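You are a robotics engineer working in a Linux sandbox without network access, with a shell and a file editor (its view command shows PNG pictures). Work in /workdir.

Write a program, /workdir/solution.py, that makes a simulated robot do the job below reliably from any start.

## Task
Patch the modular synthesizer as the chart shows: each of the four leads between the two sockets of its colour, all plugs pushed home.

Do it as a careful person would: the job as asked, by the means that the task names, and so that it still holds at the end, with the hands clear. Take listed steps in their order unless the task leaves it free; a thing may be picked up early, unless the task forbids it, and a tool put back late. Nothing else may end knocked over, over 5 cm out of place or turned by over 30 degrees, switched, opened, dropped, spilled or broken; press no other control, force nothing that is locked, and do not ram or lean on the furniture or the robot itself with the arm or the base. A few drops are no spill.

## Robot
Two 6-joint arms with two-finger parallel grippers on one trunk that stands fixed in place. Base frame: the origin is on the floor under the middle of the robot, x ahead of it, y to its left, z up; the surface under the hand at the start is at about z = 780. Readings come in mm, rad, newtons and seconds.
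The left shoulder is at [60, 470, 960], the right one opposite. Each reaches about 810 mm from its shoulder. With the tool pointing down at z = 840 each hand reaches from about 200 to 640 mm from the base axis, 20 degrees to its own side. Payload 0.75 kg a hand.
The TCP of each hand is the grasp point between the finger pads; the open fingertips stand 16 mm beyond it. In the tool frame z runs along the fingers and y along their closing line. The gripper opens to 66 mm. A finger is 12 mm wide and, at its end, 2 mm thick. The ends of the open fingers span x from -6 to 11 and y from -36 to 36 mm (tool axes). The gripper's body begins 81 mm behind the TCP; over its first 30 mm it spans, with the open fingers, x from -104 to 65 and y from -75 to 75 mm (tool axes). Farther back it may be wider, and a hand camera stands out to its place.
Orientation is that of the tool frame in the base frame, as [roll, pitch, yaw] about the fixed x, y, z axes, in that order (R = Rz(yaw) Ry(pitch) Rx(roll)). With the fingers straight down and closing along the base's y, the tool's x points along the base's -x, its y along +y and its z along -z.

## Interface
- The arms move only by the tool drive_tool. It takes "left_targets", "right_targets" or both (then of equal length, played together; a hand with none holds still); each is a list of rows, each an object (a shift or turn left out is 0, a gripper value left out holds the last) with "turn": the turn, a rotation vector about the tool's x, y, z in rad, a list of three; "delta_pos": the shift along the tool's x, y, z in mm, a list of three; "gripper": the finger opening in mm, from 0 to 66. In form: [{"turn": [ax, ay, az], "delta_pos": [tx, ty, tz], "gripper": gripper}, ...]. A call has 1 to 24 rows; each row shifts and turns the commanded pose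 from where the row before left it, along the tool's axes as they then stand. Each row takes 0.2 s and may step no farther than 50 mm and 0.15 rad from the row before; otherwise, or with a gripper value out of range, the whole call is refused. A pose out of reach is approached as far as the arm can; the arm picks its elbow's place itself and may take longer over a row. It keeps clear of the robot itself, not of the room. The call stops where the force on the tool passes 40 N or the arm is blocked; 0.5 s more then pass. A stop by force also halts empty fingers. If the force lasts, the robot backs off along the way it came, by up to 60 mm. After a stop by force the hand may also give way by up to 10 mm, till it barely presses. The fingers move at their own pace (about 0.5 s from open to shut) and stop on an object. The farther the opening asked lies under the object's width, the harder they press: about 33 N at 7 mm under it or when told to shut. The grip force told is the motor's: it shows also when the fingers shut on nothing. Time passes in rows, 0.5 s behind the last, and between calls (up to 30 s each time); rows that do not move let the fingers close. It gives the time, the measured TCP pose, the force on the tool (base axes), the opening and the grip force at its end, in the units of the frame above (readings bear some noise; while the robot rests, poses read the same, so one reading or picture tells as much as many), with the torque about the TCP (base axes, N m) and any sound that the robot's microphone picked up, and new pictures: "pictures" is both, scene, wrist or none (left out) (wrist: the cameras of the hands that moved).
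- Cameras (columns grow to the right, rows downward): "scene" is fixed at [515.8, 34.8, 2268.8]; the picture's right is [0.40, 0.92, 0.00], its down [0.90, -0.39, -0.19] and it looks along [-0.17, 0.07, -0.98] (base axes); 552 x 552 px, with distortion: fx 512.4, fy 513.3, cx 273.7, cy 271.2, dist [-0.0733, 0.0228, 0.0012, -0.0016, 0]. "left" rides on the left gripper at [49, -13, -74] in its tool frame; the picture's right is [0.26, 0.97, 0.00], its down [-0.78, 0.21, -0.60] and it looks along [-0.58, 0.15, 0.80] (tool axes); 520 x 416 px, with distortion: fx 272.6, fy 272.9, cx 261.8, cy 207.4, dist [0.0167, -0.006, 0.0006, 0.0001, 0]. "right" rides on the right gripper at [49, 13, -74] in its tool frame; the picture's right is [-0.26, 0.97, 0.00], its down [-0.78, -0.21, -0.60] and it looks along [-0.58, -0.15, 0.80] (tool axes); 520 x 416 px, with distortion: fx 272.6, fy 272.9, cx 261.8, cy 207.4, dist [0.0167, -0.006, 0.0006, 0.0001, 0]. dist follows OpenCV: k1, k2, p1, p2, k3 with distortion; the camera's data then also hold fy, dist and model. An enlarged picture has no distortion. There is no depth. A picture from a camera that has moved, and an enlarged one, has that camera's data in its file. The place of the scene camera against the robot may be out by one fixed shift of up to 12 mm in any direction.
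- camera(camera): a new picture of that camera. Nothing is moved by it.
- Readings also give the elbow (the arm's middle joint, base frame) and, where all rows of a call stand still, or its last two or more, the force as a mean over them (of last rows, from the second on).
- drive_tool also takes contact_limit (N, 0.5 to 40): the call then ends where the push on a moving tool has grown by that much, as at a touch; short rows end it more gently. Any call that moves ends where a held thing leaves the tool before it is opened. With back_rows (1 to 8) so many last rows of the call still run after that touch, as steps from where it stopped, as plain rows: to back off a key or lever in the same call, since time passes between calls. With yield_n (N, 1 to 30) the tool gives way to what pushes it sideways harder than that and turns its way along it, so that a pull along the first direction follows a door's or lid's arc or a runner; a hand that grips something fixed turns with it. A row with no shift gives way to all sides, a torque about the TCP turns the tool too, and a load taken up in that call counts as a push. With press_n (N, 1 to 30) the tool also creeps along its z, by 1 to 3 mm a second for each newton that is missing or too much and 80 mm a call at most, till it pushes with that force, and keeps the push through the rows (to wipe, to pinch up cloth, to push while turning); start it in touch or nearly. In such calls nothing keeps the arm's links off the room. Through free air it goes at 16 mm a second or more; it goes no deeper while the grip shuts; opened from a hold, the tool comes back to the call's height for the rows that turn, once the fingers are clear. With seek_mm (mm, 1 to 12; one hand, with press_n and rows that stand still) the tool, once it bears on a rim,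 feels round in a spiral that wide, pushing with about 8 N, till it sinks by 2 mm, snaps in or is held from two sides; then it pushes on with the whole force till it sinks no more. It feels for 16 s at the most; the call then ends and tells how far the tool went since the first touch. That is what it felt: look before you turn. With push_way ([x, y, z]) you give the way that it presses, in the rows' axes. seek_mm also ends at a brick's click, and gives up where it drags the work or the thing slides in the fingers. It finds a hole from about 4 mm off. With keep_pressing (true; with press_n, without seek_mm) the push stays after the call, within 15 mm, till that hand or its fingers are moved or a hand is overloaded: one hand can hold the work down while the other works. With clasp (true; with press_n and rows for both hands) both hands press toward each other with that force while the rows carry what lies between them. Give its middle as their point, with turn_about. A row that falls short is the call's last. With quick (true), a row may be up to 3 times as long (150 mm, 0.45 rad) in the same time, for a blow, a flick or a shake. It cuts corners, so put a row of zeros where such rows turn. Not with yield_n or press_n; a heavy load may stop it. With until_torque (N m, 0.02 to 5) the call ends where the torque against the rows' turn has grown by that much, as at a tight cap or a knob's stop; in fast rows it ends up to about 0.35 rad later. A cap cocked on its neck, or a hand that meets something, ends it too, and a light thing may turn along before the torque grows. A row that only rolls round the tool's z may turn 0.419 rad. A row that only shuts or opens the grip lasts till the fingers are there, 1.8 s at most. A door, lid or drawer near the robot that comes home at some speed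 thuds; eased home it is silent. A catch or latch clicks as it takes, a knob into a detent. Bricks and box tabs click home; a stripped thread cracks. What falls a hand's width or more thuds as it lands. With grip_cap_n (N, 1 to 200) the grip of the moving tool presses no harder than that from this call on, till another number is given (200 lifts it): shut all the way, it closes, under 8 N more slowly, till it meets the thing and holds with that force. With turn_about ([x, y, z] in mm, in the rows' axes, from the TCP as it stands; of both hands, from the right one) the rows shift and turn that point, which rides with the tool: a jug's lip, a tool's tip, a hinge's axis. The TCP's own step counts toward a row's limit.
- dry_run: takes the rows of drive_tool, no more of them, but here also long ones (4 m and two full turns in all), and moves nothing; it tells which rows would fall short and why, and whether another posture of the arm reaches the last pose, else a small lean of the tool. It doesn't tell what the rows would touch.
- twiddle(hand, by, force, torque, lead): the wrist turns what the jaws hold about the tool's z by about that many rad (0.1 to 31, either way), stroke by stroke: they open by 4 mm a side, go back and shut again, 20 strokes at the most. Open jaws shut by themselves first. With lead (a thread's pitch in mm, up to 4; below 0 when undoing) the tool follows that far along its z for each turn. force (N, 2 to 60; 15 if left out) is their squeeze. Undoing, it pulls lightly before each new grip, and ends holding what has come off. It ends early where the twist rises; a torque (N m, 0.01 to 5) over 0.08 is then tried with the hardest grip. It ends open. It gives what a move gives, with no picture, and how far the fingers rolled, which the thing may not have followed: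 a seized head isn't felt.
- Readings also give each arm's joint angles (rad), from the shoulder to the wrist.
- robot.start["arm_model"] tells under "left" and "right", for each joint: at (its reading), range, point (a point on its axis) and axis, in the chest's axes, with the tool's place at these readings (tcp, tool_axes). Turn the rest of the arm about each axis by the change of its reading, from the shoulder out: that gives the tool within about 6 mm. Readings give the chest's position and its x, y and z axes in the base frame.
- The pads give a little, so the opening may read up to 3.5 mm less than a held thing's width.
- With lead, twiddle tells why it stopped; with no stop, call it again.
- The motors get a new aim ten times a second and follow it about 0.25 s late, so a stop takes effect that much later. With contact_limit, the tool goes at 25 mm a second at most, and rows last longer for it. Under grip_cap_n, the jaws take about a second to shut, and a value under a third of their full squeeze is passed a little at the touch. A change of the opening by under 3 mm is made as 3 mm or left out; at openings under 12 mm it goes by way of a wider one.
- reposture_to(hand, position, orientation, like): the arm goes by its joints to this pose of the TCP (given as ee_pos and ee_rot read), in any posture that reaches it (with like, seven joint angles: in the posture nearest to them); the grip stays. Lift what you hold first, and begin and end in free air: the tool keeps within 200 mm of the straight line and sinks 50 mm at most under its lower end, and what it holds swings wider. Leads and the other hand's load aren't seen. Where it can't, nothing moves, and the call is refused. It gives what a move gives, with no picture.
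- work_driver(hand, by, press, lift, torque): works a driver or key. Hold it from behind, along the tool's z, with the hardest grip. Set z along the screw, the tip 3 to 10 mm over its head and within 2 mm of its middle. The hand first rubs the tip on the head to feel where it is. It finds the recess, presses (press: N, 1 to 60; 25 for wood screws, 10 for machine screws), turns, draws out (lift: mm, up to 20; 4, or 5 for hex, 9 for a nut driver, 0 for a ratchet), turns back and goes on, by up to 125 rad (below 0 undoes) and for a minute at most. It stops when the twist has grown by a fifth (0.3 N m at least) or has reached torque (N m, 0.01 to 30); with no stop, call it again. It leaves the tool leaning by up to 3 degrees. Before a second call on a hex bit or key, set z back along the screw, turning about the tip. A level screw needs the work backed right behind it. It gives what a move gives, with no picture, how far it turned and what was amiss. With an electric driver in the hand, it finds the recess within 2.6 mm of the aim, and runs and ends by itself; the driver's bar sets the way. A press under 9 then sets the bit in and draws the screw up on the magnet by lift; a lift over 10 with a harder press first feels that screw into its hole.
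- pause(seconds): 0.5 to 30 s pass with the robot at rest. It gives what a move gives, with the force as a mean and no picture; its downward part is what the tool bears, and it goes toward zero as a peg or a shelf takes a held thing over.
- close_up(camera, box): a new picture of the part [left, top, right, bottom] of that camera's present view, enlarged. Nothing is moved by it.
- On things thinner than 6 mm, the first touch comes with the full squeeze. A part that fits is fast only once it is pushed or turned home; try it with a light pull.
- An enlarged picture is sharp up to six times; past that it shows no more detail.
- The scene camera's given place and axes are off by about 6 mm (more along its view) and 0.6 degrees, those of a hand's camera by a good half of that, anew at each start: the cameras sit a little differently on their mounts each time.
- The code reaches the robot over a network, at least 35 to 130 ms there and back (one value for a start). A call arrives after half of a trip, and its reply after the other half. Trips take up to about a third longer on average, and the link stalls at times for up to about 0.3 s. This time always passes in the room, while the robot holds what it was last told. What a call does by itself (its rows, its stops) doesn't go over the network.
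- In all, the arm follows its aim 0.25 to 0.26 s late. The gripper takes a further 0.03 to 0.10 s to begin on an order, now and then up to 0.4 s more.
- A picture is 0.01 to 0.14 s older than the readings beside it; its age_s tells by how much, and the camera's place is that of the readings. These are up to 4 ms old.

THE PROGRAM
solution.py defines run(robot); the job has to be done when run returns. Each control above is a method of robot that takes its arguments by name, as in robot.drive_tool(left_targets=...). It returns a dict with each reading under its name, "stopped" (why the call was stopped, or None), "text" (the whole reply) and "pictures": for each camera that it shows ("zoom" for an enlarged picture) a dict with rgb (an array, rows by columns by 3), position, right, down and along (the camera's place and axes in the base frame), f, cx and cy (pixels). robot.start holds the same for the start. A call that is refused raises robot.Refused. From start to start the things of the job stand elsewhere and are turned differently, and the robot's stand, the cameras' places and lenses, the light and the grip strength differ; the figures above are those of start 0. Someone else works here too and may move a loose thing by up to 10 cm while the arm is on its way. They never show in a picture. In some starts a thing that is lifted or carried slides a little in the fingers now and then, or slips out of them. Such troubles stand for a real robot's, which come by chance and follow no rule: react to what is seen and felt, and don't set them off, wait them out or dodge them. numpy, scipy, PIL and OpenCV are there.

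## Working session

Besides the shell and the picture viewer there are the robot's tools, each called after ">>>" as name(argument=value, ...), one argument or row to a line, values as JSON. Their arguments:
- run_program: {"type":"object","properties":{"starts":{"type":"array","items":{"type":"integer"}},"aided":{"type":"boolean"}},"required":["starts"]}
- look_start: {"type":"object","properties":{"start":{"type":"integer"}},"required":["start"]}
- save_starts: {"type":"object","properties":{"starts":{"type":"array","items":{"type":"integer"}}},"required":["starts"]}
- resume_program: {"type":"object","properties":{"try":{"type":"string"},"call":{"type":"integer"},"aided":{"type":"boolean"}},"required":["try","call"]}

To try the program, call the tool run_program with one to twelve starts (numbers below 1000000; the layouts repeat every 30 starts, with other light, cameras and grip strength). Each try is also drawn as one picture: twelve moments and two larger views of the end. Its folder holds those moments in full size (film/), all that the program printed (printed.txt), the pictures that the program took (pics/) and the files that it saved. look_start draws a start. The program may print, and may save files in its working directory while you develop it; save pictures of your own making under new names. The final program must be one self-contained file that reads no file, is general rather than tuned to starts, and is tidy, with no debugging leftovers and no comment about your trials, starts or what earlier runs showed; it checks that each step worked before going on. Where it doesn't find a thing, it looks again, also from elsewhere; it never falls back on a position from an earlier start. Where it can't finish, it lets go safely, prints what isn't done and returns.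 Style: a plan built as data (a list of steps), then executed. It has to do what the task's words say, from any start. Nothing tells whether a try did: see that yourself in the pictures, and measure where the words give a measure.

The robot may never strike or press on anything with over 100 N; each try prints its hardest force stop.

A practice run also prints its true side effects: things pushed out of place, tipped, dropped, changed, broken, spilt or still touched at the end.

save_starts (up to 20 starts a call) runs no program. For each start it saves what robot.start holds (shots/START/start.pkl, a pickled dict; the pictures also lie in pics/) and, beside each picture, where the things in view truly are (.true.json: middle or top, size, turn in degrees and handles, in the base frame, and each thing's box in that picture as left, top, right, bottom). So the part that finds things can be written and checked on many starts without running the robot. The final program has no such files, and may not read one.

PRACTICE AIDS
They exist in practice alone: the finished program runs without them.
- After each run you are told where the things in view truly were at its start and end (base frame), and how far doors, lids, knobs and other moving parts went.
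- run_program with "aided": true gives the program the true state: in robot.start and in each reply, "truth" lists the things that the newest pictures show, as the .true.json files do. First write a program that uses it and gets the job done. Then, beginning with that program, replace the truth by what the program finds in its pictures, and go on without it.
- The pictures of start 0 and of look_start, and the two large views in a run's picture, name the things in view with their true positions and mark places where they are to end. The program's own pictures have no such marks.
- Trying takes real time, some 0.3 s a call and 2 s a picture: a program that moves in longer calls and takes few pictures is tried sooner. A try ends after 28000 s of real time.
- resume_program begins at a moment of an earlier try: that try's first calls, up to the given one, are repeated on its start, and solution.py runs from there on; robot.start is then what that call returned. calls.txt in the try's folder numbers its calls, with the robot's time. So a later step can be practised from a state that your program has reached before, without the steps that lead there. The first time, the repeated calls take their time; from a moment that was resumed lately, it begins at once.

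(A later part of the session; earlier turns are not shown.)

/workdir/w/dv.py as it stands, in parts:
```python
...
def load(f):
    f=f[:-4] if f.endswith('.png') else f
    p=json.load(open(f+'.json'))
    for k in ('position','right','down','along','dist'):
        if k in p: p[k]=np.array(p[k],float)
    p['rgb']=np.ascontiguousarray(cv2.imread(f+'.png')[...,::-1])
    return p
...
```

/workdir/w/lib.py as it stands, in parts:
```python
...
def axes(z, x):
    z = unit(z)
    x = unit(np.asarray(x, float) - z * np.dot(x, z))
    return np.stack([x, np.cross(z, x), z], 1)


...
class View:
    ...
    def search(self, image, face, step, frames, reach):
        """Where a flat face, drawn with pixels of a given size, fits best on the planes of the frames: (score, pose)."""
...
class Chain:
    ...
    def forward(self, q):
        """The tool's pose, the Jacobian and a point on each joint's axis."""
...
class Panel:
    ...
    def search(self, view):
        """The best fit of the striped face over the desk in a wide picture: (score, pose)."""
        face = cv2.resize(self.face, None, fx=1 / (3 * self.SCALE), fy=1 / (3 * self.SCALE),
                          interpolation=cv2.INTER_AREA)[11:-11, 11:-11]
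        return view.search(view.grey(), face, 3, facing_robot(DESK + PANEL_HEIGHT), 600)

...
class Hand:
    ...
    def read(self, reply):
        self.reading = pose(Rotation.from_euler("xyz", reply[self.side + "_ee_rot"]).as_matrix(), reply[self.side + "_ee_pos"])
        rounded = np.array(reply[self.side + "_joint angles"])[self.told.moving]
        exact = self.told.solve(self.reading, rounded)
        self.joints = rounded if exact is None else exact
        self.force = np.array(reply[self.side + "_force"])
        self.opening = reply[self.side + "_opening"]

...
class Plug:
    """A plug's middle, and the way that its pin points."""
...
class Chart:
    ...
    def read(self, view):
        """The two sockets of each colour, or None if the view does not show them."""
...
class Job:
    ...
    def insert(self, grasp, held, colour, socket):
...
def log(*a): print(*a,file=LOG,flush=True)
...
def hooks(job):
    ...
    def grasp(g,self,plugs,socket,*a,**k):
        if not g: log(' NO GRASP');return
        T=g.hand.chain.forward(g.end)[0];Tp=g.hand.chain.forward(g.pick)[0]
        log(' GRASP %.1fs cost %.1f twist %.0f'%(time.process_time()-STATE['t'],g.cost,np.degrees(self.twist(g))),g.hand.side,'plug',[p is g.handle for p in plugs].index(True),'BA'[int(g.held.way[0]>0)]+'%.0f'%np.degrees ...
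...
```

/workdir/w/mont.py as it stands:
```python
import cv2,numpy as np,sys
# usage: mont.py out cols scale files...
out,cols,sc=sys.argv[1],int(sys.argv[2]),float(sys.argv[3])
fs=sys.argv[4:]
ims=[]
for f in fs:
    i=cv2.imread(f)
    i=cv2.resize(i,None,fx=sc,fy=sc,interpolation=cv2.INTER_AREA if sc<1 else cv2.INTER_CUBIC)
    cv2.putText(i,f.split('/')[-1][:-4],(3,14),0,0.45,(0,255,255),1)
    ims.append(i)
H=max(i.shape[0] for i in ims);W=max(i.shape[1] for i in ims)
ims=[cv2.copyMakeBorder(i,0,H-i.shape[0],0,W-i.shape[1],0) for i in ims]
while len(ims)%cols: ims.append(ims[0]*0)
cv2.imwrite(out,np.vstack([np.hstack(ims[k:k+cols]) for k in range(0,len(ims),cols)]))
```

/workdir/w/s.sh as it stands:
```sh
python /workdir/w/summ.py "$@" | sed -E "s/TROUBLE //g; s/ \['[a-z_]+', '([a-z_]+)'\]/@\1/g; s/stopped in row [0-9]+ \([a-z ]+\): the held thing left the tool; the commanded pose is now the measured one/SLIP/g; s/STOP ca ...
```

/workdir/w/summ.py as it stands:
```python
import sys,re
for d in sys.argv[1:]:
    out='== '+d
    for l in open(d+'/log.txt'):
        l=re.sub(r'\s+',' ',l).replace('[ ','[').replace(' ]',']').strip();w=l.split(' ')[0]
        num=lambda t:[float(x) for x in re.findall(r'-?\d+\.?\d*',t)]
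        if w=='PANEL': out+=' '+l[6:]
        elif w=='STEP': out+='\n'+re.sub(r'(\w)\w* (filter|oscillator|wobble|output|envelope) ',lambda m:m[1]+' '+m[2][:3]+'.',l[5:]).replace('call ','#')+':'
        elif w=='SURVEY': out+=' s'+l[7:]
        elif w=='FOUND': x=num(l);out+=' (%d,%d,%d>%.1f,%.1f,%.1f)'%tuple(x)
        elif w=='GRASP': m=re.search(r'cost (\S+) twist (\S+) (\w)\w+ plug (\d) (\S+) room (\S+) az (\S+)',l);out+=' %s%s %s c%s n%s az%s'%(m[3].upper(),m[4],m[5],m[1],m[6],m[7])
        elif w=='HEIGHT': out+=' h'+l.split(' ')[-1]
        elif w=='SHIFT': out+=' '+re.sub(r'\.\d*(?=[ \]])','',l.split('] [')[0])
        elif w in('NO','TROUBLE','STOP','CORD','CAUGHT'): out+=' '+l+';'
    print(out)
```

View /workdir/w/a.png

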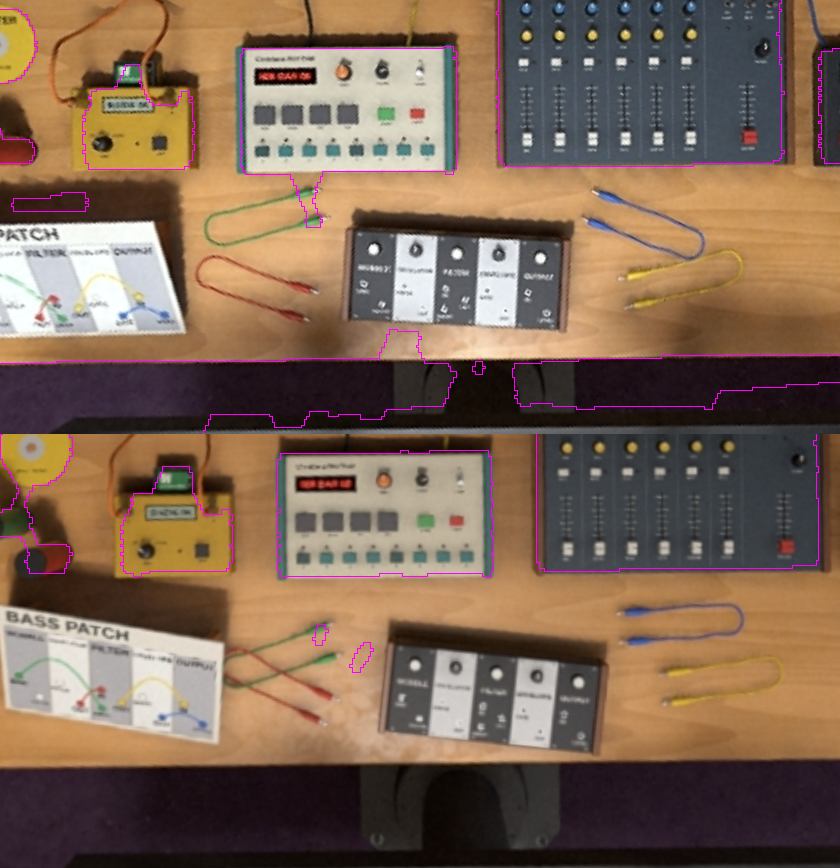

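```bash
cd /workdir; awk '/STEP blue envelope out call 410/,/STEP blue output level/' runs/038_start18/log.txt | grep -v "locate\|trace\|caught" | cut -c1-170 | tail -32; sh w/s.sh runs/038_start19 | cut -c1-330 | head -16
```

```text
  took [ 3.41  0.   14.98] [-0.87  0.    0.5 ] planned [ 3.69  0.   16.18] open 9.2
  feel [ 5.7  14.08  8.27  2.07  1.52  5.73] sag [ 1.2  -6.8  -2.95  2.42  1.99 -2.49]
  fit 105 measure blue [ 74.9 -37.5  44.8] [-0.01 -0.04 -1.  ] moved [1.02 0.12 0.44] 2.5 deg [0.64 0.79]
  fit 106 measure blue [ 74.9 -37.5  44.8] [-0.01 -0.04 -1.  ] moved [ 0.75  0.31 -0.94] 2.1 deg [0.64 0.79]
  held [ 4.18 -0.7  15.41] [-0.89  0.01  0.46] 0.64
  fit 107 measure blue [ 75.1 -39.1  38.4] [-0. -0. -1.] moved [0.8  0.21 0.69] 0.4 deg [0.82 0.79]
  held [ 5.03 -0.64 15.56] [-0.89  0.01  0.46] 0.82
   edge F0 miss [0.26 0.48 1.63] z 840.6 rot [ 2.84  1.57 -0.9 ] F [ 0.7 -2.4  2.1]  
   edge F0 miss [ 0.14 -0.31  0.81] z 838.9 rot [1.36 1.29 1.02] F [0.7 0.2 0.8]  
   edge F0 miss [ 1.15 -0.34  1.56] z 837.9 rot [-1.39 -4.04  2.74] F [ 0.1 -2.7  1.9]  
   edge F0 miss [ 0.81 -0.58  0.6 ] z 836.0 rot [-0.16 -4.73 -0.91] F [-0.8 -4.5  2.1]  
   edge F0 miss [ 0.68 -0.43  0.4 ] z 833.9 rot [-0.85 -4.32 -0.91] F [-1.2 -3.9  2. ]  
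   edge F0 miss [0.39 0.07 1.47] z 832.9 rot [ 1.45 -2.2  -0.19] F [ 0.  -2.5  0.8]  
   edge F0 miss [0.52 0.31 1.28] z 831.7 rot [ 1.92 -0.17  1.91] F [ 1.  -1.4  1.7]  
   edge F0 miss [0.38 0.14 1.5 ] z 830.7 rot [0.21 0.83 2.33] F [ 0.1 -1.   1.9]  
   edge F2 miss [0.16 1.46 1.16] z 829.3 rot [ 1.87 -7.08  6.57] F [ 0.  -2.4  5. ]  
   edge F2 miss [-0.47  1.39 -2.7 ] z 829.3 rot [ 3.59 -4.61  0.6 ] F [ 1.1  2.2 -0.9]  
   edge F2 miss [-0.62  1.37 -2.51] z 829.5 rot [ 3.05 -3.12 -0.98] F [ 1.3  4.1 -1. ]  
   edge F2 miss [-1.76  1.79  1.01] z 828.5 rot [ 2.41 -3.92  4.95] F [0.8 2.  4.3]  
   edge F2 miss [-0.8   0.51  0.56] z 827.1 rot [-3.65 -7.28  1.82] F [-1.  -3.9  4.8]  
   edge F5 miss [ 0.04 -0.08  0.03] z 826.1 rot [-0.97 -0.76 -1.7 ] F [0.3 2.4 4.8]  
   edge F7 miss [-0.36 -0.18 -1.74] z 823.4 rot [-1.9   4.35  0.96] F [2.4 1.  6.6]  
   edge F9 miss [-0.15  0.13 -1.01] z 821.3 rot [-5.14 -4.14  4.12] F [-1.  -2.3 13. ]  
   edge F11 miss [-0.09  0.07  0.82] z 821.2 rot [-5.93 -5.96  2.02] F [-1.4 -2.3 12.7]  
   edge F13 miss [-0.14  0.15  0.88] z 821.0 rot [-3.53 -5.04  1.59] F [ 0.7  0.2 14.3]  
   edge F15 miss [-0.53 -0.6  -0.93] z 819.1 rot [-3.77 -1.43 -2.06] F [ 0.7 -0.2 15.7]  
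   edge F18 miss [-0.06 -0.96 -1.5 ] z 816.6 rot [-5.03 -0.73  0.02] F [ 1.2  1.7 19.6] SNAP 
  fit 108 height_in blue [ 73.  -39.7  15.9] [ 0.   -0.03 -1.  ] moved [ 0.32 -0.02 -2.56] 1.9 deg [0.79]
 HEIGHT envelope out 2.4
  fit 109 height_in blue [ 73.2 -40.   17.6] [-0.02 -0.01 -1.  ] moved [ 0.02 -0.24 -1.94] 1.2 deg [0.96]
 HEIGHT envelope out 4.1
STEP blue output level call 483
== runs/038_start19 s1 [503. -38. 830.] -3 r-106 g-5 y-119 b53
y fil.out #41: s2 (142,-97,-45>-1.0,-0.1,0.0) (145,-141,-45>-1.0,-0.1,-0.0) R0 A52 c4.1 n0.1 az-24 h2.8 h0.3
y out.in #115: s3 (158,-115,-35>-0.1,-0.8,-0.5) R0 A45 c0.7 n0.0 az84 h0.5
r fil.in #179: s4 (-243,-128,-45>0.9,-0.5,-0.0) (-226,-85,-45>0.9,-0.4,-0.0) L1 A52 c2.1 n0.0 az-12 h0.0
r osc.out #235: s5 (-183,-69,-32>-0.3,-0.6,-0.7) L0 A45 c0.5 n0.0 az-84 h0.4
g fil.sweep #294: s6 (-209,-5,-46>1.0,0.1,0.0) (-213,40,-46>1.0,0.1,0.0) L1 A52 c6.6 n0.0 az-0 SH c3 b0 L B75 to [-220 40 -42. s7 (-209,-6,-45>1.0,0.2,-0.0) (-219,39,-45>0.9,0.3,0.0) L1 A52 c5.5 n0.0 az-0 the pin does not find the socket@insert;
g fil.sweep #491: s8 (-192,-30,-46>1.0,0.0,0.0) (-218,42,-45>1.0,0.2,-0.1) L1 A52 c7.0 n0.0 az-12 the pin does not find the socket@insert;
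g fil.sweep #662: s9 (-219,42,-44>1.0,0.1,-0.1) (-194,-40,-45>1.0,-0.1,0.0) L0 A52 c6.4 n0.0 az-12 SH c1 b0 L B75 to [-220 -0 -42. s10 (-220,0,-45>1.0,-0.1,-0.1) (-196,-40,-46>1.0,0.2,-0.0) L0 A52 c3.1 n0.0 az-12 the pin does not find the socket@insert;
g fil.sweep #870: s11 (-219,1,-44>1.0,-0.2,-0.1) (-195,-43,-46>1.0,0.1,0.0) L0 A52 c2.4 n0.0 az-12 SH c2 b0 L A75 to [-250 -0 -42. s12 (-250,0,-44>0.9,0.4,-0.1) (-198,-46,-45>0.9,0.5,0.0) L0 A45 c4.9 n1.6 az-12 the pin does not find the socket@insert;
g wob.sine #1081: s13 (-246,-3,-44>1.0,0.3,-0.0) (-196,-52,-45>0.9,0.4,-0.0) L0 A52 c1.6 n0.4 az24 h0.3
b env.out #1142: s14 (247,32,-44>-1.0,-0.2,0.0) (237,75,-44>-1.0,-0.2,0.0) R1 B60 c5.9 n0.0 az24 h0.2
b out.level #1208: s15 (201,16,-26>0.6,0.1,-0.8) R0 A52 c1.8 n0.0 az0 h0.4
inspect #1278: s16 hinf h0.1 hinf hinf h0.3 h0.6 hinf h0.4 h0.5 h0.6 h0.3
g fil.sweep #1316: s17 (-180,-43,-39>0.7,-0.6,-0.4) L0 A38 c3.5 n0.0 az-24 SH c4 b0 L A60 to [-250 -39 -35.2 s18 (-255,-42,-44>-0.8,-0.6,-0.1) L0 A60 c11.8 n4.5 az-36 SH c4 b0 L B75 to [-250 0 -35.2 s19 (-221,8,-41>-0.9,-0.3,-0.3) L0 A60 c13.9 n4.5 az-24 SH c6 b0 L A90 to [-220 -39 -35.2 s20 (-227,-33,-42>-0.8,-0.6,-0.2) L0 A60 
g fil.sweep #1451: s22 NG CORD 340.0 [-213. 82. -52.]; SH c9 b134 L A45 to [-178 -144 4.4 s23 (-236,-71,-45>-0.9,-0.4,-0.1) NG SH c8 b0 L B75 to [-220 1 -35.2 s24 (-222,3,-43>-0.9,0.4,-0.2) L0 A60 c11.4 n4.5 az-36 SH c5 b0 L B75 to [-250 0 -35.2 s25 (-249,2,-44>-1.0,0.1,-0.1) NG SH c5 b0 L B90 to [-220 -39 -35.2 s26 (-223,-34,-4
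inspect #1677: s27 hinf h0.1 hinf hinf hinf h0.3 h0.3 h0.6 hinf h0.5 hinf h0.3 hinf h0.5 hinf hinf hinf hinf hinf hinf
```

```bash
cd /workdir; f=runs/038_start18/fits; g=runs/038_start19; awk '/STEP green filter sweep call 294/,/STEP green filter sweep call 491/' $g/log.txt | grep -v "locate\|trace\|caught" | cut -c1-150 | sed -n '20,70p'; python - <<'E'
import cv2,numpy as np,glob
f='/workdir/runs/038_start18/fits/'
import re
L=open('/workdir/runs/038_start18/log.txt').read()
ns=[int(m) for m in re.findall(r'fit (\d+) height_in blue \[ 7',L)]
print(ns)
ims=[cv2.imread(f+'%03d.png'%n) for n in ns[:10]]
while len(ims)%5: ims.append(ims[0]*0)
cv2.imwrite('/workdir/w/a.png',np.vstack([np.hstack(ims[k:k+5]) for k in range(0,len(ims),5)]))
E
```

```text
  fit 85 find green [-219.5   39.7  -45.7] [0.94 0.34 0.  ] moved [ 0.32 -0.46 -1.69] 7.2 deg [0.92 0.94 0.96]
 FOUND [-209.4   -6.8  -45.8] [ 0.97  0.23 -0.  ]
 FOUND [-219.5   39.7  -45.7] [0.94 0.34 0.  ]
 GRASP 3.0s cost 5.5 twist 51 left plug 1 A52 room 0.0 az -0 q [0.38 0.68 1.65 1.1  0.47 1.32] [ 1.13  0.82  1.13 -0.98  0.99  1.67] post 0.90 340
  fit 88 follow_plug green [-219.2   39.1  -45.7] [0.94 0.34 0.  ] moved [-0.6  -0.29 -0.02] 0.2 deg [0.96]
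   edge F1 miss [0.08 0.26 1.19] z 784.8 rot [ 8.08 -0.14  0.69] F [-2.8  1.1  1. ]  
  fit 89 follow_plug green [-219.2   38.7  -45.7] [0.94 0.34 0.  ] moved [-0.32  0.05 -0.04] 0.1 deg [0.96]
  took [ 0.04  0.   16.32] [ 0.79 -0.    0.62] planned [ 0.83  0.   16.36] open 9.0
  feel [ 4.59 13.75  4.73  4.9   3.02  0.84] sag [  3.35 -13.24   2.71  -0.59  -4.65  -1.19]
  fit 90 measure green [-13.9 -41.7  46.5] [-0.   -0.02 -1.  ] moved [-0.79  0.02  1.03] 1.6 deg [0.71 0.  ]
  held [-0.3   0.02 15.07] [0.8  0.   0.59] 0.71
  fit 91 measure green [-14.3 -39.8  41.7] [-0.    0.05 -1.  ] moved [-0.58  0.06  4.03] 2.4 deg [0.38 0.5 ]
  fit 92 measure green [-14.3 -39.9  41.7] [-0.    0.05 -1.  ] moved [-1.14  0.02  1.69] 0.3 deg [0.39 0.5 ]
  held [-3.23  0.02 12.18] [0.78 0.   0.63] 0.39
   edge F0 miss [1.05 1.68 0.  ] z 838.1 rot [ 3.78 -0.39  2.78] F [ 2.1 -2.8  1.1]  
   edge F0 miss [1.63 0.81 2.37] z 838.0 rot [-5.73 -6.18  3.68] F [0.4 2.1 2.3]  
   edge F0 miss [1.97 0.73 1.54] z 837.0 rot [-3.29 -7.07  6.92] F [-1.2  4.8  1.9]  
   edge F0 miss [1.36 0.88 1.85] z 836.4 rot [ 0.8  -3.69  5.64] F [0.7 1.  1.9]  
   edge F0 miss [1.36 0.42 2.29] z 836.2 rot [ 0.25 -3.68  2.81] F [1.7 0.6 3.6]  
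   edge F0 miss [0.95 0.8  1.7 ] z 835.4 rot [ 0.22 -3.66  2.69] F [1.6 0.  3.7]  
   edge F0 miss [1.15 1.21 0.81] z 833.7 rot [ 3.26 -3.42  3.64] F [-0.4  5.   4.3]  
   edge F0 miss [0.75 0.63 0.53] z 833.2 rot [ 1.92 -0.43  0.06] F [1.4 1.3 2. ]  
   edge F0 miss [0.91 0.02 1.33] z 833.5 rot [-0.38 -2.6  -1.19] F [0.5 2.2 4.3]  
   edge F0 miss [1.01 0.02 1.  ] z 833.5 rot [-0.37 -2.6  -1.19] F [ 1.4 -1.2  2.8]  
   edge F0 miss [1.01 0.02 0.9 ] z 833.4 rot [-0.37 -2.6  -1.19] F [1.4 0.6 3.5]  
   edge F0 miss [0.85 0.23 0.77] z 833.2 rot [-1.18 -0.69  1.05] F [1.3 1.2 2.7]  
   edge F0 miss [0.91 0.72 1.23] z 832.0 rot [-0.45 -2.61  0.66] F [1.7 2.6 5. ]  
   edge F0 miss [ 0.64  0.91 -0.38] z 831.6 rot [ 1.9  -0.4  -0.08] F [0.6 1.5 3.4]  
   edge F0 miss [ 0.9   0.6  -0.06] z 831.9 rot [-0.4  -2.56 -1.36] F [0.7 1.3 2.6]  
   edge F0 miss [0.74 0.39 0.87] z 832.9 rot [-5.33  2.86  7.36] F [-0.4  5.9  3.4]  
   edge F2 miss [-0.71  0.5   0.32] z 831.2 rot [-2.62  1.2   3.38] F [-0.5  1.8  8.8]  
   edge F2 miss [-0.06 -0.84  1.89] z 831.1 rot [-1.61 -0.47 -7.07] F [ 2.6 -2.4  6. ]  
   edge F2 miss [ 0.58 -1.06  1.12] z 830.2 rot [ 1.21 -7.29 -9.18] F [ 3.  -2.   9.3]  
   edge F2 miss [1.56 0.43 2.07] z 830.3 rot [ 0.46 -5.35 -7.91] F [0.4 3.7 7.4]  
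   edge F2 miss [0.92 1.57 1.4 ] z 829.7 rot [-2.31 -3.75  0.02] F [-2.3  6.8  8.8]  
   edge F2 miss [-0.45  1.65  1.76] z 829.4 rot [-3.81 -0.93  3.58] F [-2.3  7.6  8.6]  
   edge F2 miss [-1.58  0.4   2.  ] z 829.4 rot [-1.3  -0.69  1.82] F [-3.   7.6  8.7]  
   edge F0 miss [-1.37  0.97 -2.9 ] z 832.7 rot [-1.71  6.35  0.01] F [ 2.7 -3.3  0.1]  
  fit 93 measure green [-13.8 -44.8  36.9] [ 0.   -0.02 -1.  ] moved [-0.94 -0.04  4.03] 0.5 deg [0.29 0.5 ]
  fit 94 measure green [-13.8 -44.8  36.9] [ 0.   -0.01 -1.  ] moved [-1.47 -0.03 -0.64] 0.4 deg [0.29 0.5 ]
  held [-2.94 -0.02 11.9 ] [ 0.81 -0.    0.59] 0.29
   edge F0 miss [-1.01 -0.08  0.57] z 834.0 rot [ 0.85  4.93 -8.05] F [0.1 0.3 3.3]  
   edge F0 miss [-0.28 -0.63  1.07] z 834.0 rot [-3.26  0.57 -6.77] F [-0.6  2.7  2.8]  
   edge F0 miss [ 0.18 -0.45  1.43] z 833.0 rot [-0.02 -1.16 -7.85] F [-1.2  4.4  3.3]  
   edge F0 miss [1.28 0.15 1.2 ] z 831.7 rot [ 3.45 -3.22  6.1 ] F [-1.1  5.7  3.1]  
   edge F0 miss [1.23 0.03 0.37] z 832.4 rot [ 2.5  -5.18  0.37] F [ 3.4 -4.  -0.4]  
   edge F0 miss [0.86 0.22 0.34] z 832.3 rot [ 2.39 -3.15 -0.62] F [ 1.3 -0.9 -0.4]  
   edge F0 miss [0.43 0.47 0.68] z 830.5 rot [-1.44 -2.41  0.37] F [1.8 1.5 3.5]  
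   edge F2 miss [ 0.35 -0.02  1.26] z 829.3 rot [ 1.33 -6.15 -3.6 ] F [-2.2  5.5  6.7]  
   edge F2 miss [0.3  0.04 1.98] z 828.8 rot [ 1.11 -4.24  0.49] F [-1.1  5.4  7.3]  
   edge F4 miss [0.32 0.06 1.25] z 827.5 rot [-0.19 -2.23 -2.19] F [1.5 0.7 9.6]  
[108, 109, 132, 135, 137, 138, 139, 140, 141, 142, 145, 146, 147, 148, 149, 204, 207, 208, 209, 210, 211, 212, 213, 216, 217, 218, 219, 220, 275, 278, 279, 280, 281, 282, 283, 284]
```

View /workdir/w/a.png

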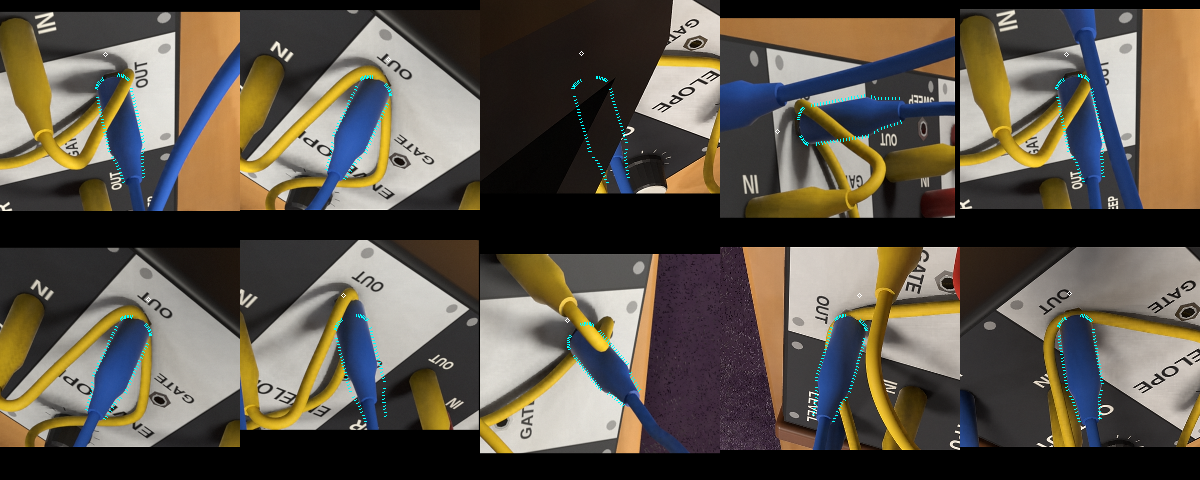

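```bash
cd /workdir; python - <<'E'
import cv2,numpy as np,glob,re
f='/workdir/runs/038_start19/fits/'
L=open('/workdir/runs/038_start19/log.txt').read()
ns=[int(m) for m in re.findall(r'fit (\d+) measure green',L)]
print(ns)
pick=[90,91,93,ns[10],ns[12],ns[20],ns[22],ns[30]]
ims=[cv2.imread(f+'%03d.png'%n) for n in pick]
cv2.imwrite('/workdir/w/a.png',np.vstack([np.hstack(ims[k:k+2]) for k in range(0,len(ims),2)]))
E
python w/mont.py w/b.png 2 0.8 runs/038_start19/s06.png runs/038_start19/s08.png runs/038_start19/s13.png runs/038_start19/s17.png
```

```text
[90, 91, 92, 93, 94, 95, 96, 97, 98, 99, 100, 109, 110, 111, 112, 113, 114, 115, 116, 117, 118, 119, 137, 138, 139, 140, 141, 142, 143, 144, 145, 146, 147, 164, 165, 166, 167, 168, 169, 170, 171, 172, 173, 174, 183, 184, 296, 297, 298, 299, 335, 336, 337]
```

View /workdir/w/a.png

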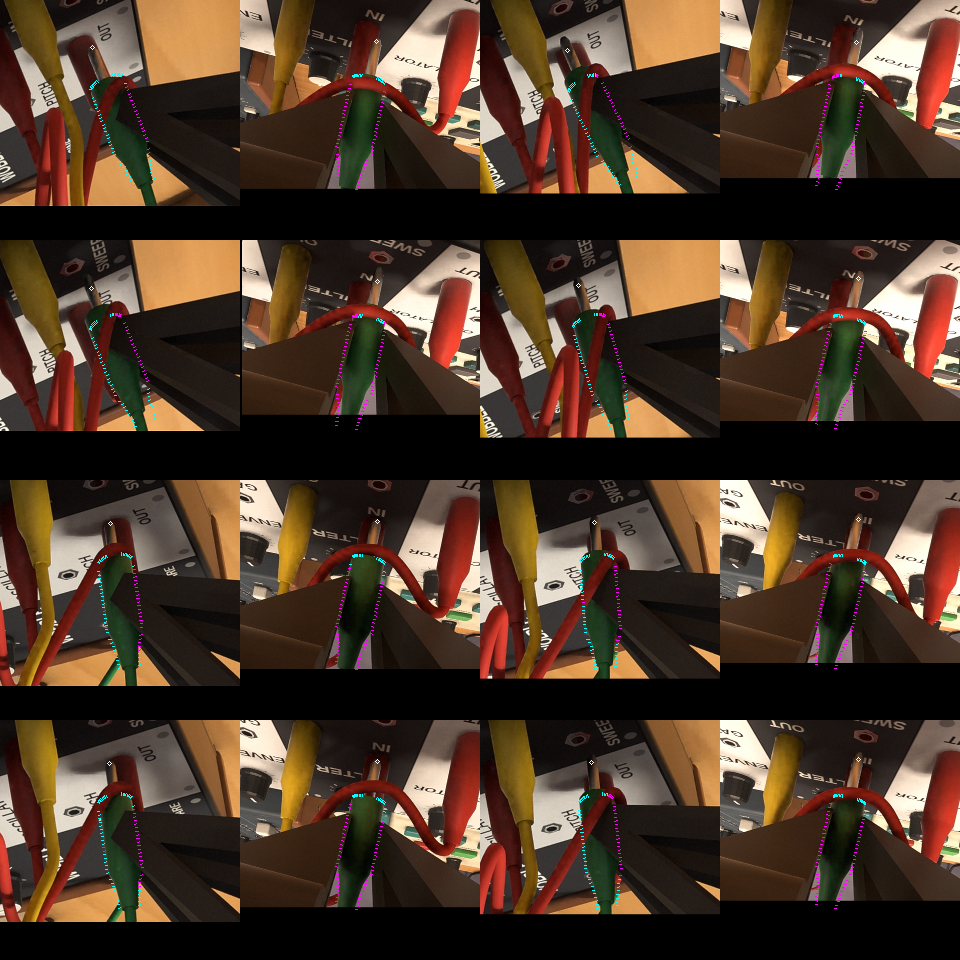

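View /workdir/w/b.png

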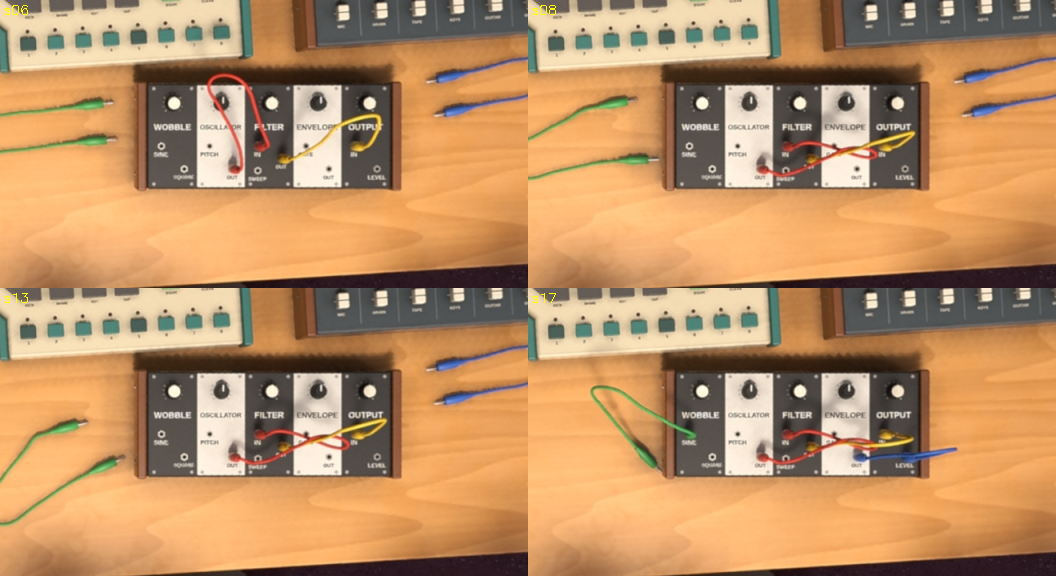

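```bash
cd /workdir; sh w/s.sh runs/038_start13 | cut -c1-420; sh w/s.sh runs/038_start17 | cut -c1-420
```

```text
== runs/038_start13 s1 [505. -130. 830.] 0 r-29 g85 y-42 b50
y fil.out #40: s2 (215,-21,-44>-1.0,-0.2,0.0) (226,-64,-44>-1.0,-0.2,-0.0) R0 B38 c3.8 n0.0 az-36 h0.6
y out.in #101: s3 (189,-59,-31>0.5,-0.6,-0.7) R0 A52 c0.6 n0.0 az96 h0.3
g fil.sweep #167: s4 (-242,107,-44>1.0,-0.1,-0.0) (-246,63,-45>1.0,-0.1,-0.0) L1 B45 c15.9 n0.0 az-72 SH c6 b0 L A75 to [-220 -40 -42. s5 (-239,104,-44>0.8,0.6,0.0) (-218,-39,-45>1.0,-0.2,-0.0) L0 B45 c7.8 n0.0 az-72 h0.2
g wob.sine #257: s6 (-63,-72,-42>-1.0,-0.1,-0.2) NG SH NONE CORD 345.0 [-74. -72. -51.]; SH c14 b164 R B75 to [-115 -58 55.7 s7 NG CORD 175.0 [-31. -144. -52.]; SH c8 b164 R A60 to [85 -58 55.7 s8 (101,-78,-40>0.9,0.4,-0.3) NG SH NONE CORD 270.0 [117. -73. -52.]; SH c8 b134 R B60 to [-131 -91 4.4 s9 (-50,-70,7>0.3,0.9,-0.3) L0 A45 c0.8 n0.0 az-96 the green plug is out of reach@over;
g wob.sine #390: s10 (-27,-48,4>-0.1,1.0,-0.0) NG SH NONE CORD 350.0 [-57. -84. -10.]; SH c9 b59 R A60 to [-210 -54 -17.8 s11 NG CORD 350.0 [-139. -24. 206.]; SH c7 b134 L B90 to [-139 -40 40.1 the green lead is not in the fingers@take;
g wob.sine #475: s12 (-189,-33,-31>0.0,0.8,-0.6) L0 A45 c1.2 n0.0 az-84 the green plug is out of reach@over;
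g wob.sine #525: s13 (-176,-35,-34>0.4,0.7,-0.6) L0 B52 c4.2 n0.0 az-96 SH c5 b0 L A60 to [-250 1 -35.2 the green plug is out of reach@over;
r fil.in #555: s14 (-217,-50,-46>1.0,-0.2,0.0) (-211,-1,-45>1.0,-0.1,0.0) L1 A52 c7.1 n0.0 az-72 h0.3
r osc.out #613: s15 (-186,-30,-32>-0.4,-0.6,-0.7) L0 A52 c1.7 n0.0 az-84 h0.5
b env.out #676: s16 (244,71,-44>-1.0,-0.2,-0.0) (253,28,-43>-1.0,-0.2,-0.0) R0 B38 c4.7 n0.0 az0 h0.3
b out.level #736: s17 (209,-4,-38>0.5,0.8,-0.4) R0 B60 c2.3 n0.0 az120 h0.6
inspect #793: s18 hinf h0.7 h0.0 hinf h0.2 h0.3 h0.5 h0.4 h0.6
g wob.sine #824: s19 (-172,-21,-37>0.1,0.9,-0.5) L0 B52 c5.7 n0.0 az-84 SH c9 b0 L B45 to [-250 1 -35.2 CORD 315.0 [-173. -9. -50.]; SH c3 b44 L B60 to [-225 -9 -29.8 the green lead is not in the fingers@take;
g wob.sine #866: s20 NG CORD 280.0 [-173. -2. -48.]; SH c4 b119 L B90 to [-157 -104 -0. s21 (-172,-85,-45>-0.1,1.0,0.0) L0 A70 c9.3 n0.0 az-96 SH c5 b0 L A75 to [-250 0 -35.2 s22 (-182,-4,-41>0.3,0.9,-0.3) L0 B45 c2.9 n0.0 az-96 SLIP@send;
g wob.sine #1016: s23 (-135,-18,5>0.5,0.8,0.0) L0 B45 c3.0 n0.0 az-96 SH c3 b0 L A60 to [-220 1 -35.2 s24 (-173,-7,-41>0.2,0.9,-0.3) L0 B60 c9.3 n0.0 az-84 SH c9 b0 L B60 to [-251 -39 -35.2 CORD 350.0 [-179. -42. -2.]; SH c7 b74 L B75 to [-209 -24 -34.8 the green lead is not in the fingers@take;
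g wob.sine #1080: s25 (-171,-5,-41>0.2,1.0,-0.2) NG SH NONE CORD 350.0 [-178. -37. -4.]; SH c11 b149 L A75 to [-128 -60 47.9 s26 (-179,-41,-44>-0.5,0.9,-0.0) NG SH NONE CORD 350.0 [-161. -77. -43.]; SH c13 b164 R A75 to [-84 -41 55.7 s27 (-101,-91,-45>0.1,1.0,0.0) NG SH NONE CORD 350.0 [-108. -126. -11.]; SH c7 b119 L B60 to [-144 -11 53.4 the green lead is not in the fingers@take;
inspect #1189: s28 h0.8 h0.7 hinf hinf h0.3 hinf h0.4 h0.6 hinf hinf h1.0 h0.7 h0.5
g wob.sine #1231: s29 (-101,-91,-45>0.1,1.0,-0.0) NG SH NONE CORD 350.0 [-103. -124. -0.]; SH c6 b119 L A60 to [-148 -18 56.1 the green lead is not in the fingers@take;
g wob.sine #1267: s30 (-101,-91,-45>0.1,1.0,-0.0) NG SH NONE CORD 350.0 [-108. -126. -8.]; SH c7 b119 L B60 to [-146 -15 55.2 the green lead is not in the fingers@take;
g wob.sine #1305: s31 (-101,-91,-45>0.0,1.0,-0.0) NG SH NONE CORD 350.0 [-54. -69. -6.]; SH c8 b119 L B75 to [-152 -40 32.2 s32 (-171,-39,-40>-0.3,0.9,-0.4) NG SH NONE CORD 160.0 [-103. -57. 47.]; CANT@plug_in;
g wob.sine #1366: s33 (-171,-39,-39>-0.3,0.9,-0.4) NG SH NONE CORD 350.0 [-171. -66. -25.]; SH c5 b44 R B90 to [-157 -67 23.1 s34 (-195,-68,-44>-0.7,0.7,-0.0) L0 B60 c6.9 n0.0 az-84 h0.3
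inspect #1462: s35 h0.6 h0.6 hinf hinf h0.4 h0.0 h0.4 hinf h0.5 hinf hinf hinf h0.9 h0.4 h0.5
== runs/038_start17 s1 [531. -29. 830.] 3 r-62 g29 y-70 b58
y fil.out #41: s2 (232,-91,-45>-1.0,-0.3,-0.0) (220,-48,-44>-1.0,-0.3,-0.0) R1 A52 c1.2 n0.0 az-12 h0.5
y out.in #103: s3 (186,-64,-31>0.4,-0.6,-0.7) R0 A45 c0.6 n0.0 az72 h0.5
g fil.sweep #174: s4 (-250,8,-45>1.0,0.1,0.0) (-254,52,-45>1.0,0.1,0.0) L1 B52 c2.5 n0.0 az-0 h0.2
g wob.sine #228: s5 (-192,-2,-29>-0.6,-0.2,-0.8) L0 A45 c0.4 n0.0 az-84 h0.3
r fil.in #284: s6 (-239,-40,-45>1.0,-0.2,-0.0) (-249,-83,-46>1.0,-0.2,0.0) L0 B38 c7.1 n0.0 az-60 h0.3
r osc.out #347: s7 (-75,-73,-43>-1.0,-0.1,-0.1) NG SH NONE CORD 350.0 [-76. -74. -24.]; SH c11 b164 R B45 to [2 -114 -1.1 the red lead is not in the fingers@take;
r osc.out #383: s8 (-85,-72,-45>-1.0,-0.1,-0.0) NG SH NONE CORD 335.0 [-101. -70. -51.]; SH NONE CANT@plug_in;
r osc.out #410: s9 (-85,-72,-44>-1.0,-0.1,-0.0) NG SH NONE CORD 350.0 [-93. -75. -29.]; SH c12 b164 L B45 to [-5 -114 -14.3 the red lead is not in the fingers@take;
r osc.out #452: s10 (-91,-71,-45>-1.0,-0.1,-0.0) NG SH NONE CORD 340.0 [-108. -70. -52.]; SH NONE CANT@plug_in;
b env.out #478: s11 CAUGHT 25 26 4.0 4.0; CAUGHT 11 12 4.0 4.0; (251,40,-44>-0.8,-0.5,-0.0) (228,77,-44>-0.8,-0.5,-0.0) R0 B60 c14.0 n0.0 az72 SH c3 b0 R B90 to [250 -0 -42. s12 (244,0,-44>-1.0,0.1,-0.0) R0 B38 c2.5 n0.0 az0 h0.3
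b out.level #575: s13 (270,54,-41>0.6,0.8,-0.3) R0 A60 c1.5 n0.0 az108 h1.0 h0.3
inspect #653: s14 h0.4 hinf h-0.2 h-0.0 h0.4 h0.4 h0.3 h0.6
r osc.out #678: s15 (-91,-71,-45>-1.0,-0.1,-0.1) NG SH NONE CORD 335.0 [-106. -70. -52.]; SH c17 b164 L A45 to [-11 -112 -28.7 s16 (-126,-82,-45>-1.0,0.2,-0.0) NG SH NONE CORD 345.0 [-138. -78. -51.]; SH c9 b164 R B45 to [-59 -86 -24. s17 NG CORD 335.0 [-65. -153. -48.]; SH c11 b164 L A60 to [-91 -37 55.7 s18 (-165,-134,-44>-0.9,-0.3,0.0) L0 A70 c5.8 n1.0 az-24 h0.3
inspect #894: s19 h0.5 h0.2 h-0.0 h0.2 hinf h0.8 h0.3 h0.5 hinf h0.3
```

```bash
cd /workdir; cat > w/land2.py <<'E'
import sys,glob,re;sys.path.insert(0,'/workdir/w')
from lib import *
def vec(s): return np.array([float(x) for x in s.split()])
rows=[]
for d in sorted(glob.glob('/workdir/runs/0[23]*')):
    pk=sorted(glob.glob(d+'/job*.pkl'))
    if not pk or not os.path.exists(d+'/log.txt'): continue
    try: job=pickle.load(open(pk[0],'rb'));job=job[0] if isinstance(job,tuple) else job;P=job.panel.pose
    except Exception as e: continue
    L=open(d+'/log.txt').read().split('\n');found=[];last={};col=None;g=None;cur=None
    for i,l in enumerate(L):
        if l.startswith('STEP'):
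            w=l.split();col=w[1];sock=' '.join(w[2:4]);found=[];firstlook=True;g=None
        if l.startswith('SURVEY'): found=[]
        if l.startswith(' FOUND'):
            m=re.findall(r'\[([^\]]*)\]',l);found.append(Plug(vec(m[0]),vec(m[1])))
        if l.startswith((' GRASP',' NO GRASP')):
            if col in last and len(found)<=1:
                c=re.search(r'cost ([\d.]+)',l);rows.append(last.pop(col)+(found[0] if found else None,float(c[1]) if c else 99))
            if l.startswith(' GRASP') and len(found)==2:
                m=re.findall(r'\[([^\]]*)\]',l);h=job.hands['right' in l];k=int(re.search(r'plug (\d)',l)[1])
                R=P[:3,:3].T@h.chain.forward(vec(m[1]))[0][:3,:3]@h.chain.forward(vec(m[0]))[0][:3,:3].T@P[:3,:3]
                a,b=found[k],found[1-k];s=np.sign(a.middle[0]);sp=R@axes(a.way,b.middle-a.middle)[:,0]
                g=(d[-11:].replace('start','s'),sock,re.search(r' ([AB]\d\d) ',l)[1],int(re.search(r'az (-?\d+)',l)[1]),np.degrees(np.arctan2(-sp[1],s*sp[0])),a.middle,b.middle,int(re.search(r'twist (-?\d+)',l)[1]))
            else: g=None
        if 'HEIGHT' in l and g: last[col]=g;g=None
rows.sort(key=lambda r:(r[5][1]<r[6][1],r[4]))
for d,sock,ab,az,sp,a,b,tw,f,c in rows:
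    print(sock[-5:],ab,'sp%.0f'%sp,'R' if a[1]>b[1] else 'F','v%.0f'%b[1],'->','%.0f,%.0f,%.0f'%(f.middle[0]*np.sign(a[0]),*f.middle[1:]) if f else None,'c%.0f'%c,end=' | ')
pickle.dump(rows,open('/tmp/land.pkl','wb'));print(len(rows))
E
cd /tmp; python /workdir/w/land2.py
```

```text
er in B38 sp-78 R v-68 -> None c99 | er in A52 sp-72 R v-51 -> 187,-30,-32 c2 | sweep B45 sp-72 R v-40 -> 64,-73,-43 c99 | er in A52 sp-69 R v-89 -> 183,-42,-31 c3 | er in B38 sp-63 R v-83 -> 75,-73,-44 c99 | er in B45 sp-39 R v-92 -> 186,-40,-31 c0 | sweep A52 sp-33 R v-41 -> 174,-44,-28 c2 | sweep A52 sp-27 R v25 -> 186,18,-27 c0 | sweep A45 sp-23 R v-42 -> 182,-44,-28 c0 | er in B45 sp-22 R v-40 -> 191,-26,-31 c0 | sweep B52 sp-22 R v-1 -> 192,-15,-29 c0 | er in A52 sp-21 R v-98 -> 183,-61,-31 c1 | er in A52 sp-21 R v-98 -> 182,-56,-30 c1 | sweep A60 sp-21 R v-43 -> 196,-48,-45 c99 | e out B60 sp-17 R v32 -> 201,16,-27 c2 | er in A52 sp-15 R v-71 -> 183,-50,-30 c1 | er in A52 sp-13 R v-88 -> 184,-56,-32 c0 | sweep B45 sp-11 R v10 -> 176,1,-27 c1 | er in A52 sp-9 R v-128 -> 183,-70,-33 c0 | sweep A52 sp-5 R v7 -> 188,0,-29 c0 | r out A52 sp-4 R v-38 -> 195,-18,-30 c0 | sweep B52 sp-3 R v8 -> 192,-3,-30 c0 | r out A52 sp-3 R v-98 -> 193,-50,-31 c0 | r out A45 sp-2 R v-70 -> 173,-71,-32 c1 | er in B45 sp3 R v-82 -> 191,-35,-31 c0 | er in A52 sp9 R v-118 -> 187,-66,-33 c0 | e out B38 sp10 R v29 -> 209,-5,-38 c2 | r out A52 sp14 R v-91 -> 187,-64,-31 c1 | sweep B38 sp15 R v1 -> 177,8,-27 c1 | r out A52 sp15 R v-63 -> 197,-37,-33 c0 | er in B52 sp18 R v-66 -> 213,-33,-35 c2 | r out A52 sp18 R v15 -> 204,13,-31 c0 | sweep B60 sp19 R v-7 -> 192,-5,-29 c0 | e out B38 sp20 R v-3 -> 202,-16,-35 c1 | r out A52 sp20 R v-141 -> 158,-116,-36 c1 | r out A52 sp21 R v-82 -> 192,-63,-31 c0 | r out A52 sp21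 R v-82 -> 191,-60,-32 c1 |  sine A52 sp27 R v-52 -> 180,-44,-39 c4 | e out B38 sp27 R v37 -> 226,16,-37 c1 | r out A45 sp27 R v-4 -> 202,-11,-32 c0 | e out A60 sp31 R v66 -> 192,30,-41 c2 | e out A45 sp33 R v80 -> 170,46,-42 c99 | e out A45 sp33 R v87 -> None c99 | e out A45 sp35 R v-1 -> 179,-32,-36 c5 | r out A52 sp35 R v-88 -> 191,-66,-32 c0 | r out A52 sp35 R v-98 -> 188,-78,-33 c1 | r out B38 sp36 R v-64 -> 190,-59,-31 c1 | er in A52 sp38 R v-108 -> 180,-82,-34 c1 | e out A52 sp38 R v-6 -> None c99 | er in B38 sp39 R v-72 -> 194,-48,-34 c1 | sweep A52 sp39 R v16 -> 208,-8,-33 c0 | r out A52 sp39 R v-100 -> 192,-67,-33 c0 | e out A52 sp40 R v0 -> 211,-8,-37 c2 | e out B60 sp41 R v97 -> 172,51,-41 c99 | e out A45 sp43 R v38 -> 204,-6,-38 c1 | e out B52 sp43 R v10 -> 213,-6,-32 c0 | e out B52 sp44 R v10 -> 213,-7,-34 c2 | e out B60 sp46 R v6 -> 208,-29,-36 c1 | r out B38 sp72 R v-69 -> 202,-69,-36 c1 | sweep A60 sp-20 F v-146 -> 170,-101,-45 c99 | sweep A52 sp159 F v51 -> 214,-121,-44 c6 | 61
```

```bash
cd /workdir; awk '/STEP green wobble sine call 475/,/STEP red filter in/' runs/038_start13/log.txt | grep -v "locate\|trace\|caught\|sightl" | cut -c1-175 | head -30; sh w/s.sh runs/033_start6 | cut -c1-300; python w/mont.py w/a.png 3 0.55 runs/038_start13/s{06,08,12,13,19,29}.png 2>/dev/null || bash -c 'python w/mont.py w/a.png 3 0.55 runs/038_start13/s{06,08,12,13,19,29}.png'
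```

```text
STEP green wobble sine call 475
SURVEY 12
  fit 88 find green [-188.5  -43.3  -25.3] [-0.17 -0.5   0.85] moved [-2.45 -1.44 -0.72] 3.9 deg [0.38 0.29 0.45]
  fit 89 find green [-190.2  -43.9  -19.1] [-0.09 -0.72  0.69] moved [-1.72 -0.07  2.56] 3.2 deg [0.31 0.38 0.37]
  fit 99 find green [-192.9  -51.7  -10. ] [ 0.36 -0.88  0.32] moved [ 5.66  1.24 -0.  ] 11.6 deg [0.3  0.13 0.44]
  fit 102 find green [-189.4  -33.1  -31.7] [ 0.01  0.82 -0.58] moved [ 1.31 -0.85 -1.38] 4.7 deg [0.33 0.68 0.79]
  fit 103 find green [-189.3  -32.8  -31.7] [ 0.02  0.81 -0.58] moved [ 0.8  -0.41 -1.73] 5.0 deg [0.46 0.67 0.77]
  fit 104 find green [-189.5  -33.   -31.8] [ 0.02  0.81 -0.58] moved [ 0.58  0.57 -1.02] 5.2 deg [0.38 0.67 0.79 0.55]
  fit 105 find green [-189.4  -33.   -31.7] [ 0.02  0.81 -0.58] moved [ 1.53  0.59 -1.58] 2.5 deg [0.38 0.65 0.78 0.53]
  fit 106 find green [-189.4  -33.4  -31.6] [ 0.02  0.81 -0.58] moved [-0.67 -0.57  0.63] 5.1 deg [0.43 0.66 0.77 0.55 0.61]
  fit 107 find green [-189.4  -33.6  -31.4] [ 0.02  0.81 -0.58] moved [ 1.31  0.47 -1.24] 2.1 deg [0.39 0.65 0.77 0.55 0.61]
 FOUND [-189.4  -33.4  -31.6] [ 0.02  0.81 -0.58]
 GRASP 3.0s cost 1.2 twist -71 left plug 0 A45 room 0.0 az -84 q [ 0.79  0.75  1.3   0.06  0.78 -2.16] [ 0.67  0.74  1.23  0.83  0.76 -1.26] post 0.90 340
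  fit 109 follow_plug green [-186.6  -32.6  -30.4] [-0.    0.81 -0.59] moved [ 0.87 -2.77  1.19] 1.4 deg [0.06]
  fit 110 follow_plug green [-172.5  -31.1  -35.7] [ 0.29  0.86 -0.43] moved [ 1.93 -0.17 -0.09] 1.2 deg [0.85]
 TROUBLE the green plug is out of reach ['grip', 'over']
STEP green wobble sine call 525
SURVEY 13
  fit 112 find green [-176.7  -34.9  -35.3] [ 0.41  0.71 -0.58] moved [ 1.31  0.2  -1.95] 3.6 deg [0.72 0.52 0.64]
  fit 113 find green [-176.7  -34.9  -35.3] [ 0.41  0.71 -0.58] moved [ 1.13  0.99 -1.83] 3.7 deg [0.72 0.54 0.62]
  fit 114 find green [-176.4  -35.4  -34.8] [ 0.41  0.71 -0.57] moved [ 0.74 -0.15 -3.02] 3.1 deg [0.67 0.53 0.61 0.62]
  fit 115 find green [-176.3  -35.3  -35.1] [ 0.41  0.71 -0.57] moved [ 0.65  0.69 -1.34] 2.8 deg [0.7  0.51 0.6  0.61]
 FOUND [-176.4  -35.4  -34.8] [ 0.41  0.71 -0.57]
 GRASP 2.8s cost 4.2 twist -62 left plug 0 B52 room 0.0 az -96 q [0.62 0.86 1.21 0.72 0.94 0.2 ] [0.6  0.83 1.14 1.02 0.95 1.57] post 0.90 340
 SHIFT c5 b0 L A60 to [-250.2    1.2  -35.2] [-0.18  0.94 -0.3 ]
  fit 117 follow_plug green [-174.   -33.6  -34.2] [ 0.41  0.71 -0.57] moved [ 1.72 -2.39  0.66] 0.3 deg [0.83]
   edge F1 miss [ 1.46  3.58 -0.15] z 794.9 rot [ 4.54 -1.    1.45] F [-3.   4.4  2.7]  
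   edge F1 miss [ 1.49  3.35 -1.13] z 793.9 rot [ 2.5  -1.79  2.95] F [-3.   5.7  3. ]  
   edge F1 miss [ 1.81  3.24 -1.23] z 793.8 rot [ 2.52 -1.78  4.95] F [-0.9  3.7  2.8]  
   edge F1 miss [ 1.81  3.34 -1.43] z 793.6 rot [ 2.52 -1.78  4.95] F [-0.9  4.2  2.2]  
== runs/033_start6 s1 [475. -74. 830.] 0 r-67 g30 y-67 b27
r fil.in #43: s2 (-228,-88,-46>1.0,-0.1,0.0) (-221,-46,-45>1.0,-0.1,0.0) L1 A52 c2.9 n1.1 az-12 h0.3
r osc.out #100: s3 (-183,-55,-31>-0.3,-0.6,-0.7) L0 A45 c0.5 n2.0 az-84 h0.3
y fil.out #155: s4 (235,-88,-45>-0.9,-0.4,0.0) (219,-47,-44>-0.9,-0.4,-0.0) R1 A52 c1.0 n1.6 az-36 h0.3
y out.in #215: s5 (191,-66,-32>0.5,-0.6,-0.6) R0 A45 c0.5 n2.7 az84 h0.3
b env.out #272: s6 (254,6,-44>-1.0,-0.2,-0.0) (243,48,-44>-1.0,-0.2,-0.0) R1 B60 c4.4 n1.0 az-36 h0.3
b out.level #334: s7 (207,-28,-36>0.6,0.6,-0.5) R0 A52 c0.6 n2.1 az108 EMPTY@check_grip;
b out.level #363: s8 (209,-22,-41>0.7,0.6,-0.3) R0 A60 c2.3 n1.3 az108 SLIP@send;
b out.level #390: s9 (104,-78,2>-0.1,1.0,-0.0) R0 B52 c2.2 n1.7 az120 SH c1 b0 R B75 to [251 0 -35.2 s10 (205,-15,-43>0.8,0.5,-0.0) R0 A70 c9.5 n0.5 az108 SH c2 b0 R B90 to [221 0 -35.2 s11 (204,-5,-43>0.9,0.5,-0.0) NG SH c1 b0 R A90 to [221 0 -35.2 s12 (208,-5,-43>0.9,0.4,-0.0) R0 A70 c10.7 n0.6 az
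g fil.sweep #536: s13 (-230,9,-45>1.0,0.2,-0.0) (-241,51,-45>1.0,0.3,0.0) L1 B45 c3.1 n1.0 az-12 h4.6 h0.4
g wob.sine #610: s14 (-176,1,-27>-0.5,-0.2,-0.8) L0 A52 c0.7 n1.8 az-96 h0.9
inspect #662: s15 h0.2 hinf h0.5 h0.1 h-0.0 h0.4 h0.7 h1.0 h0.5
```

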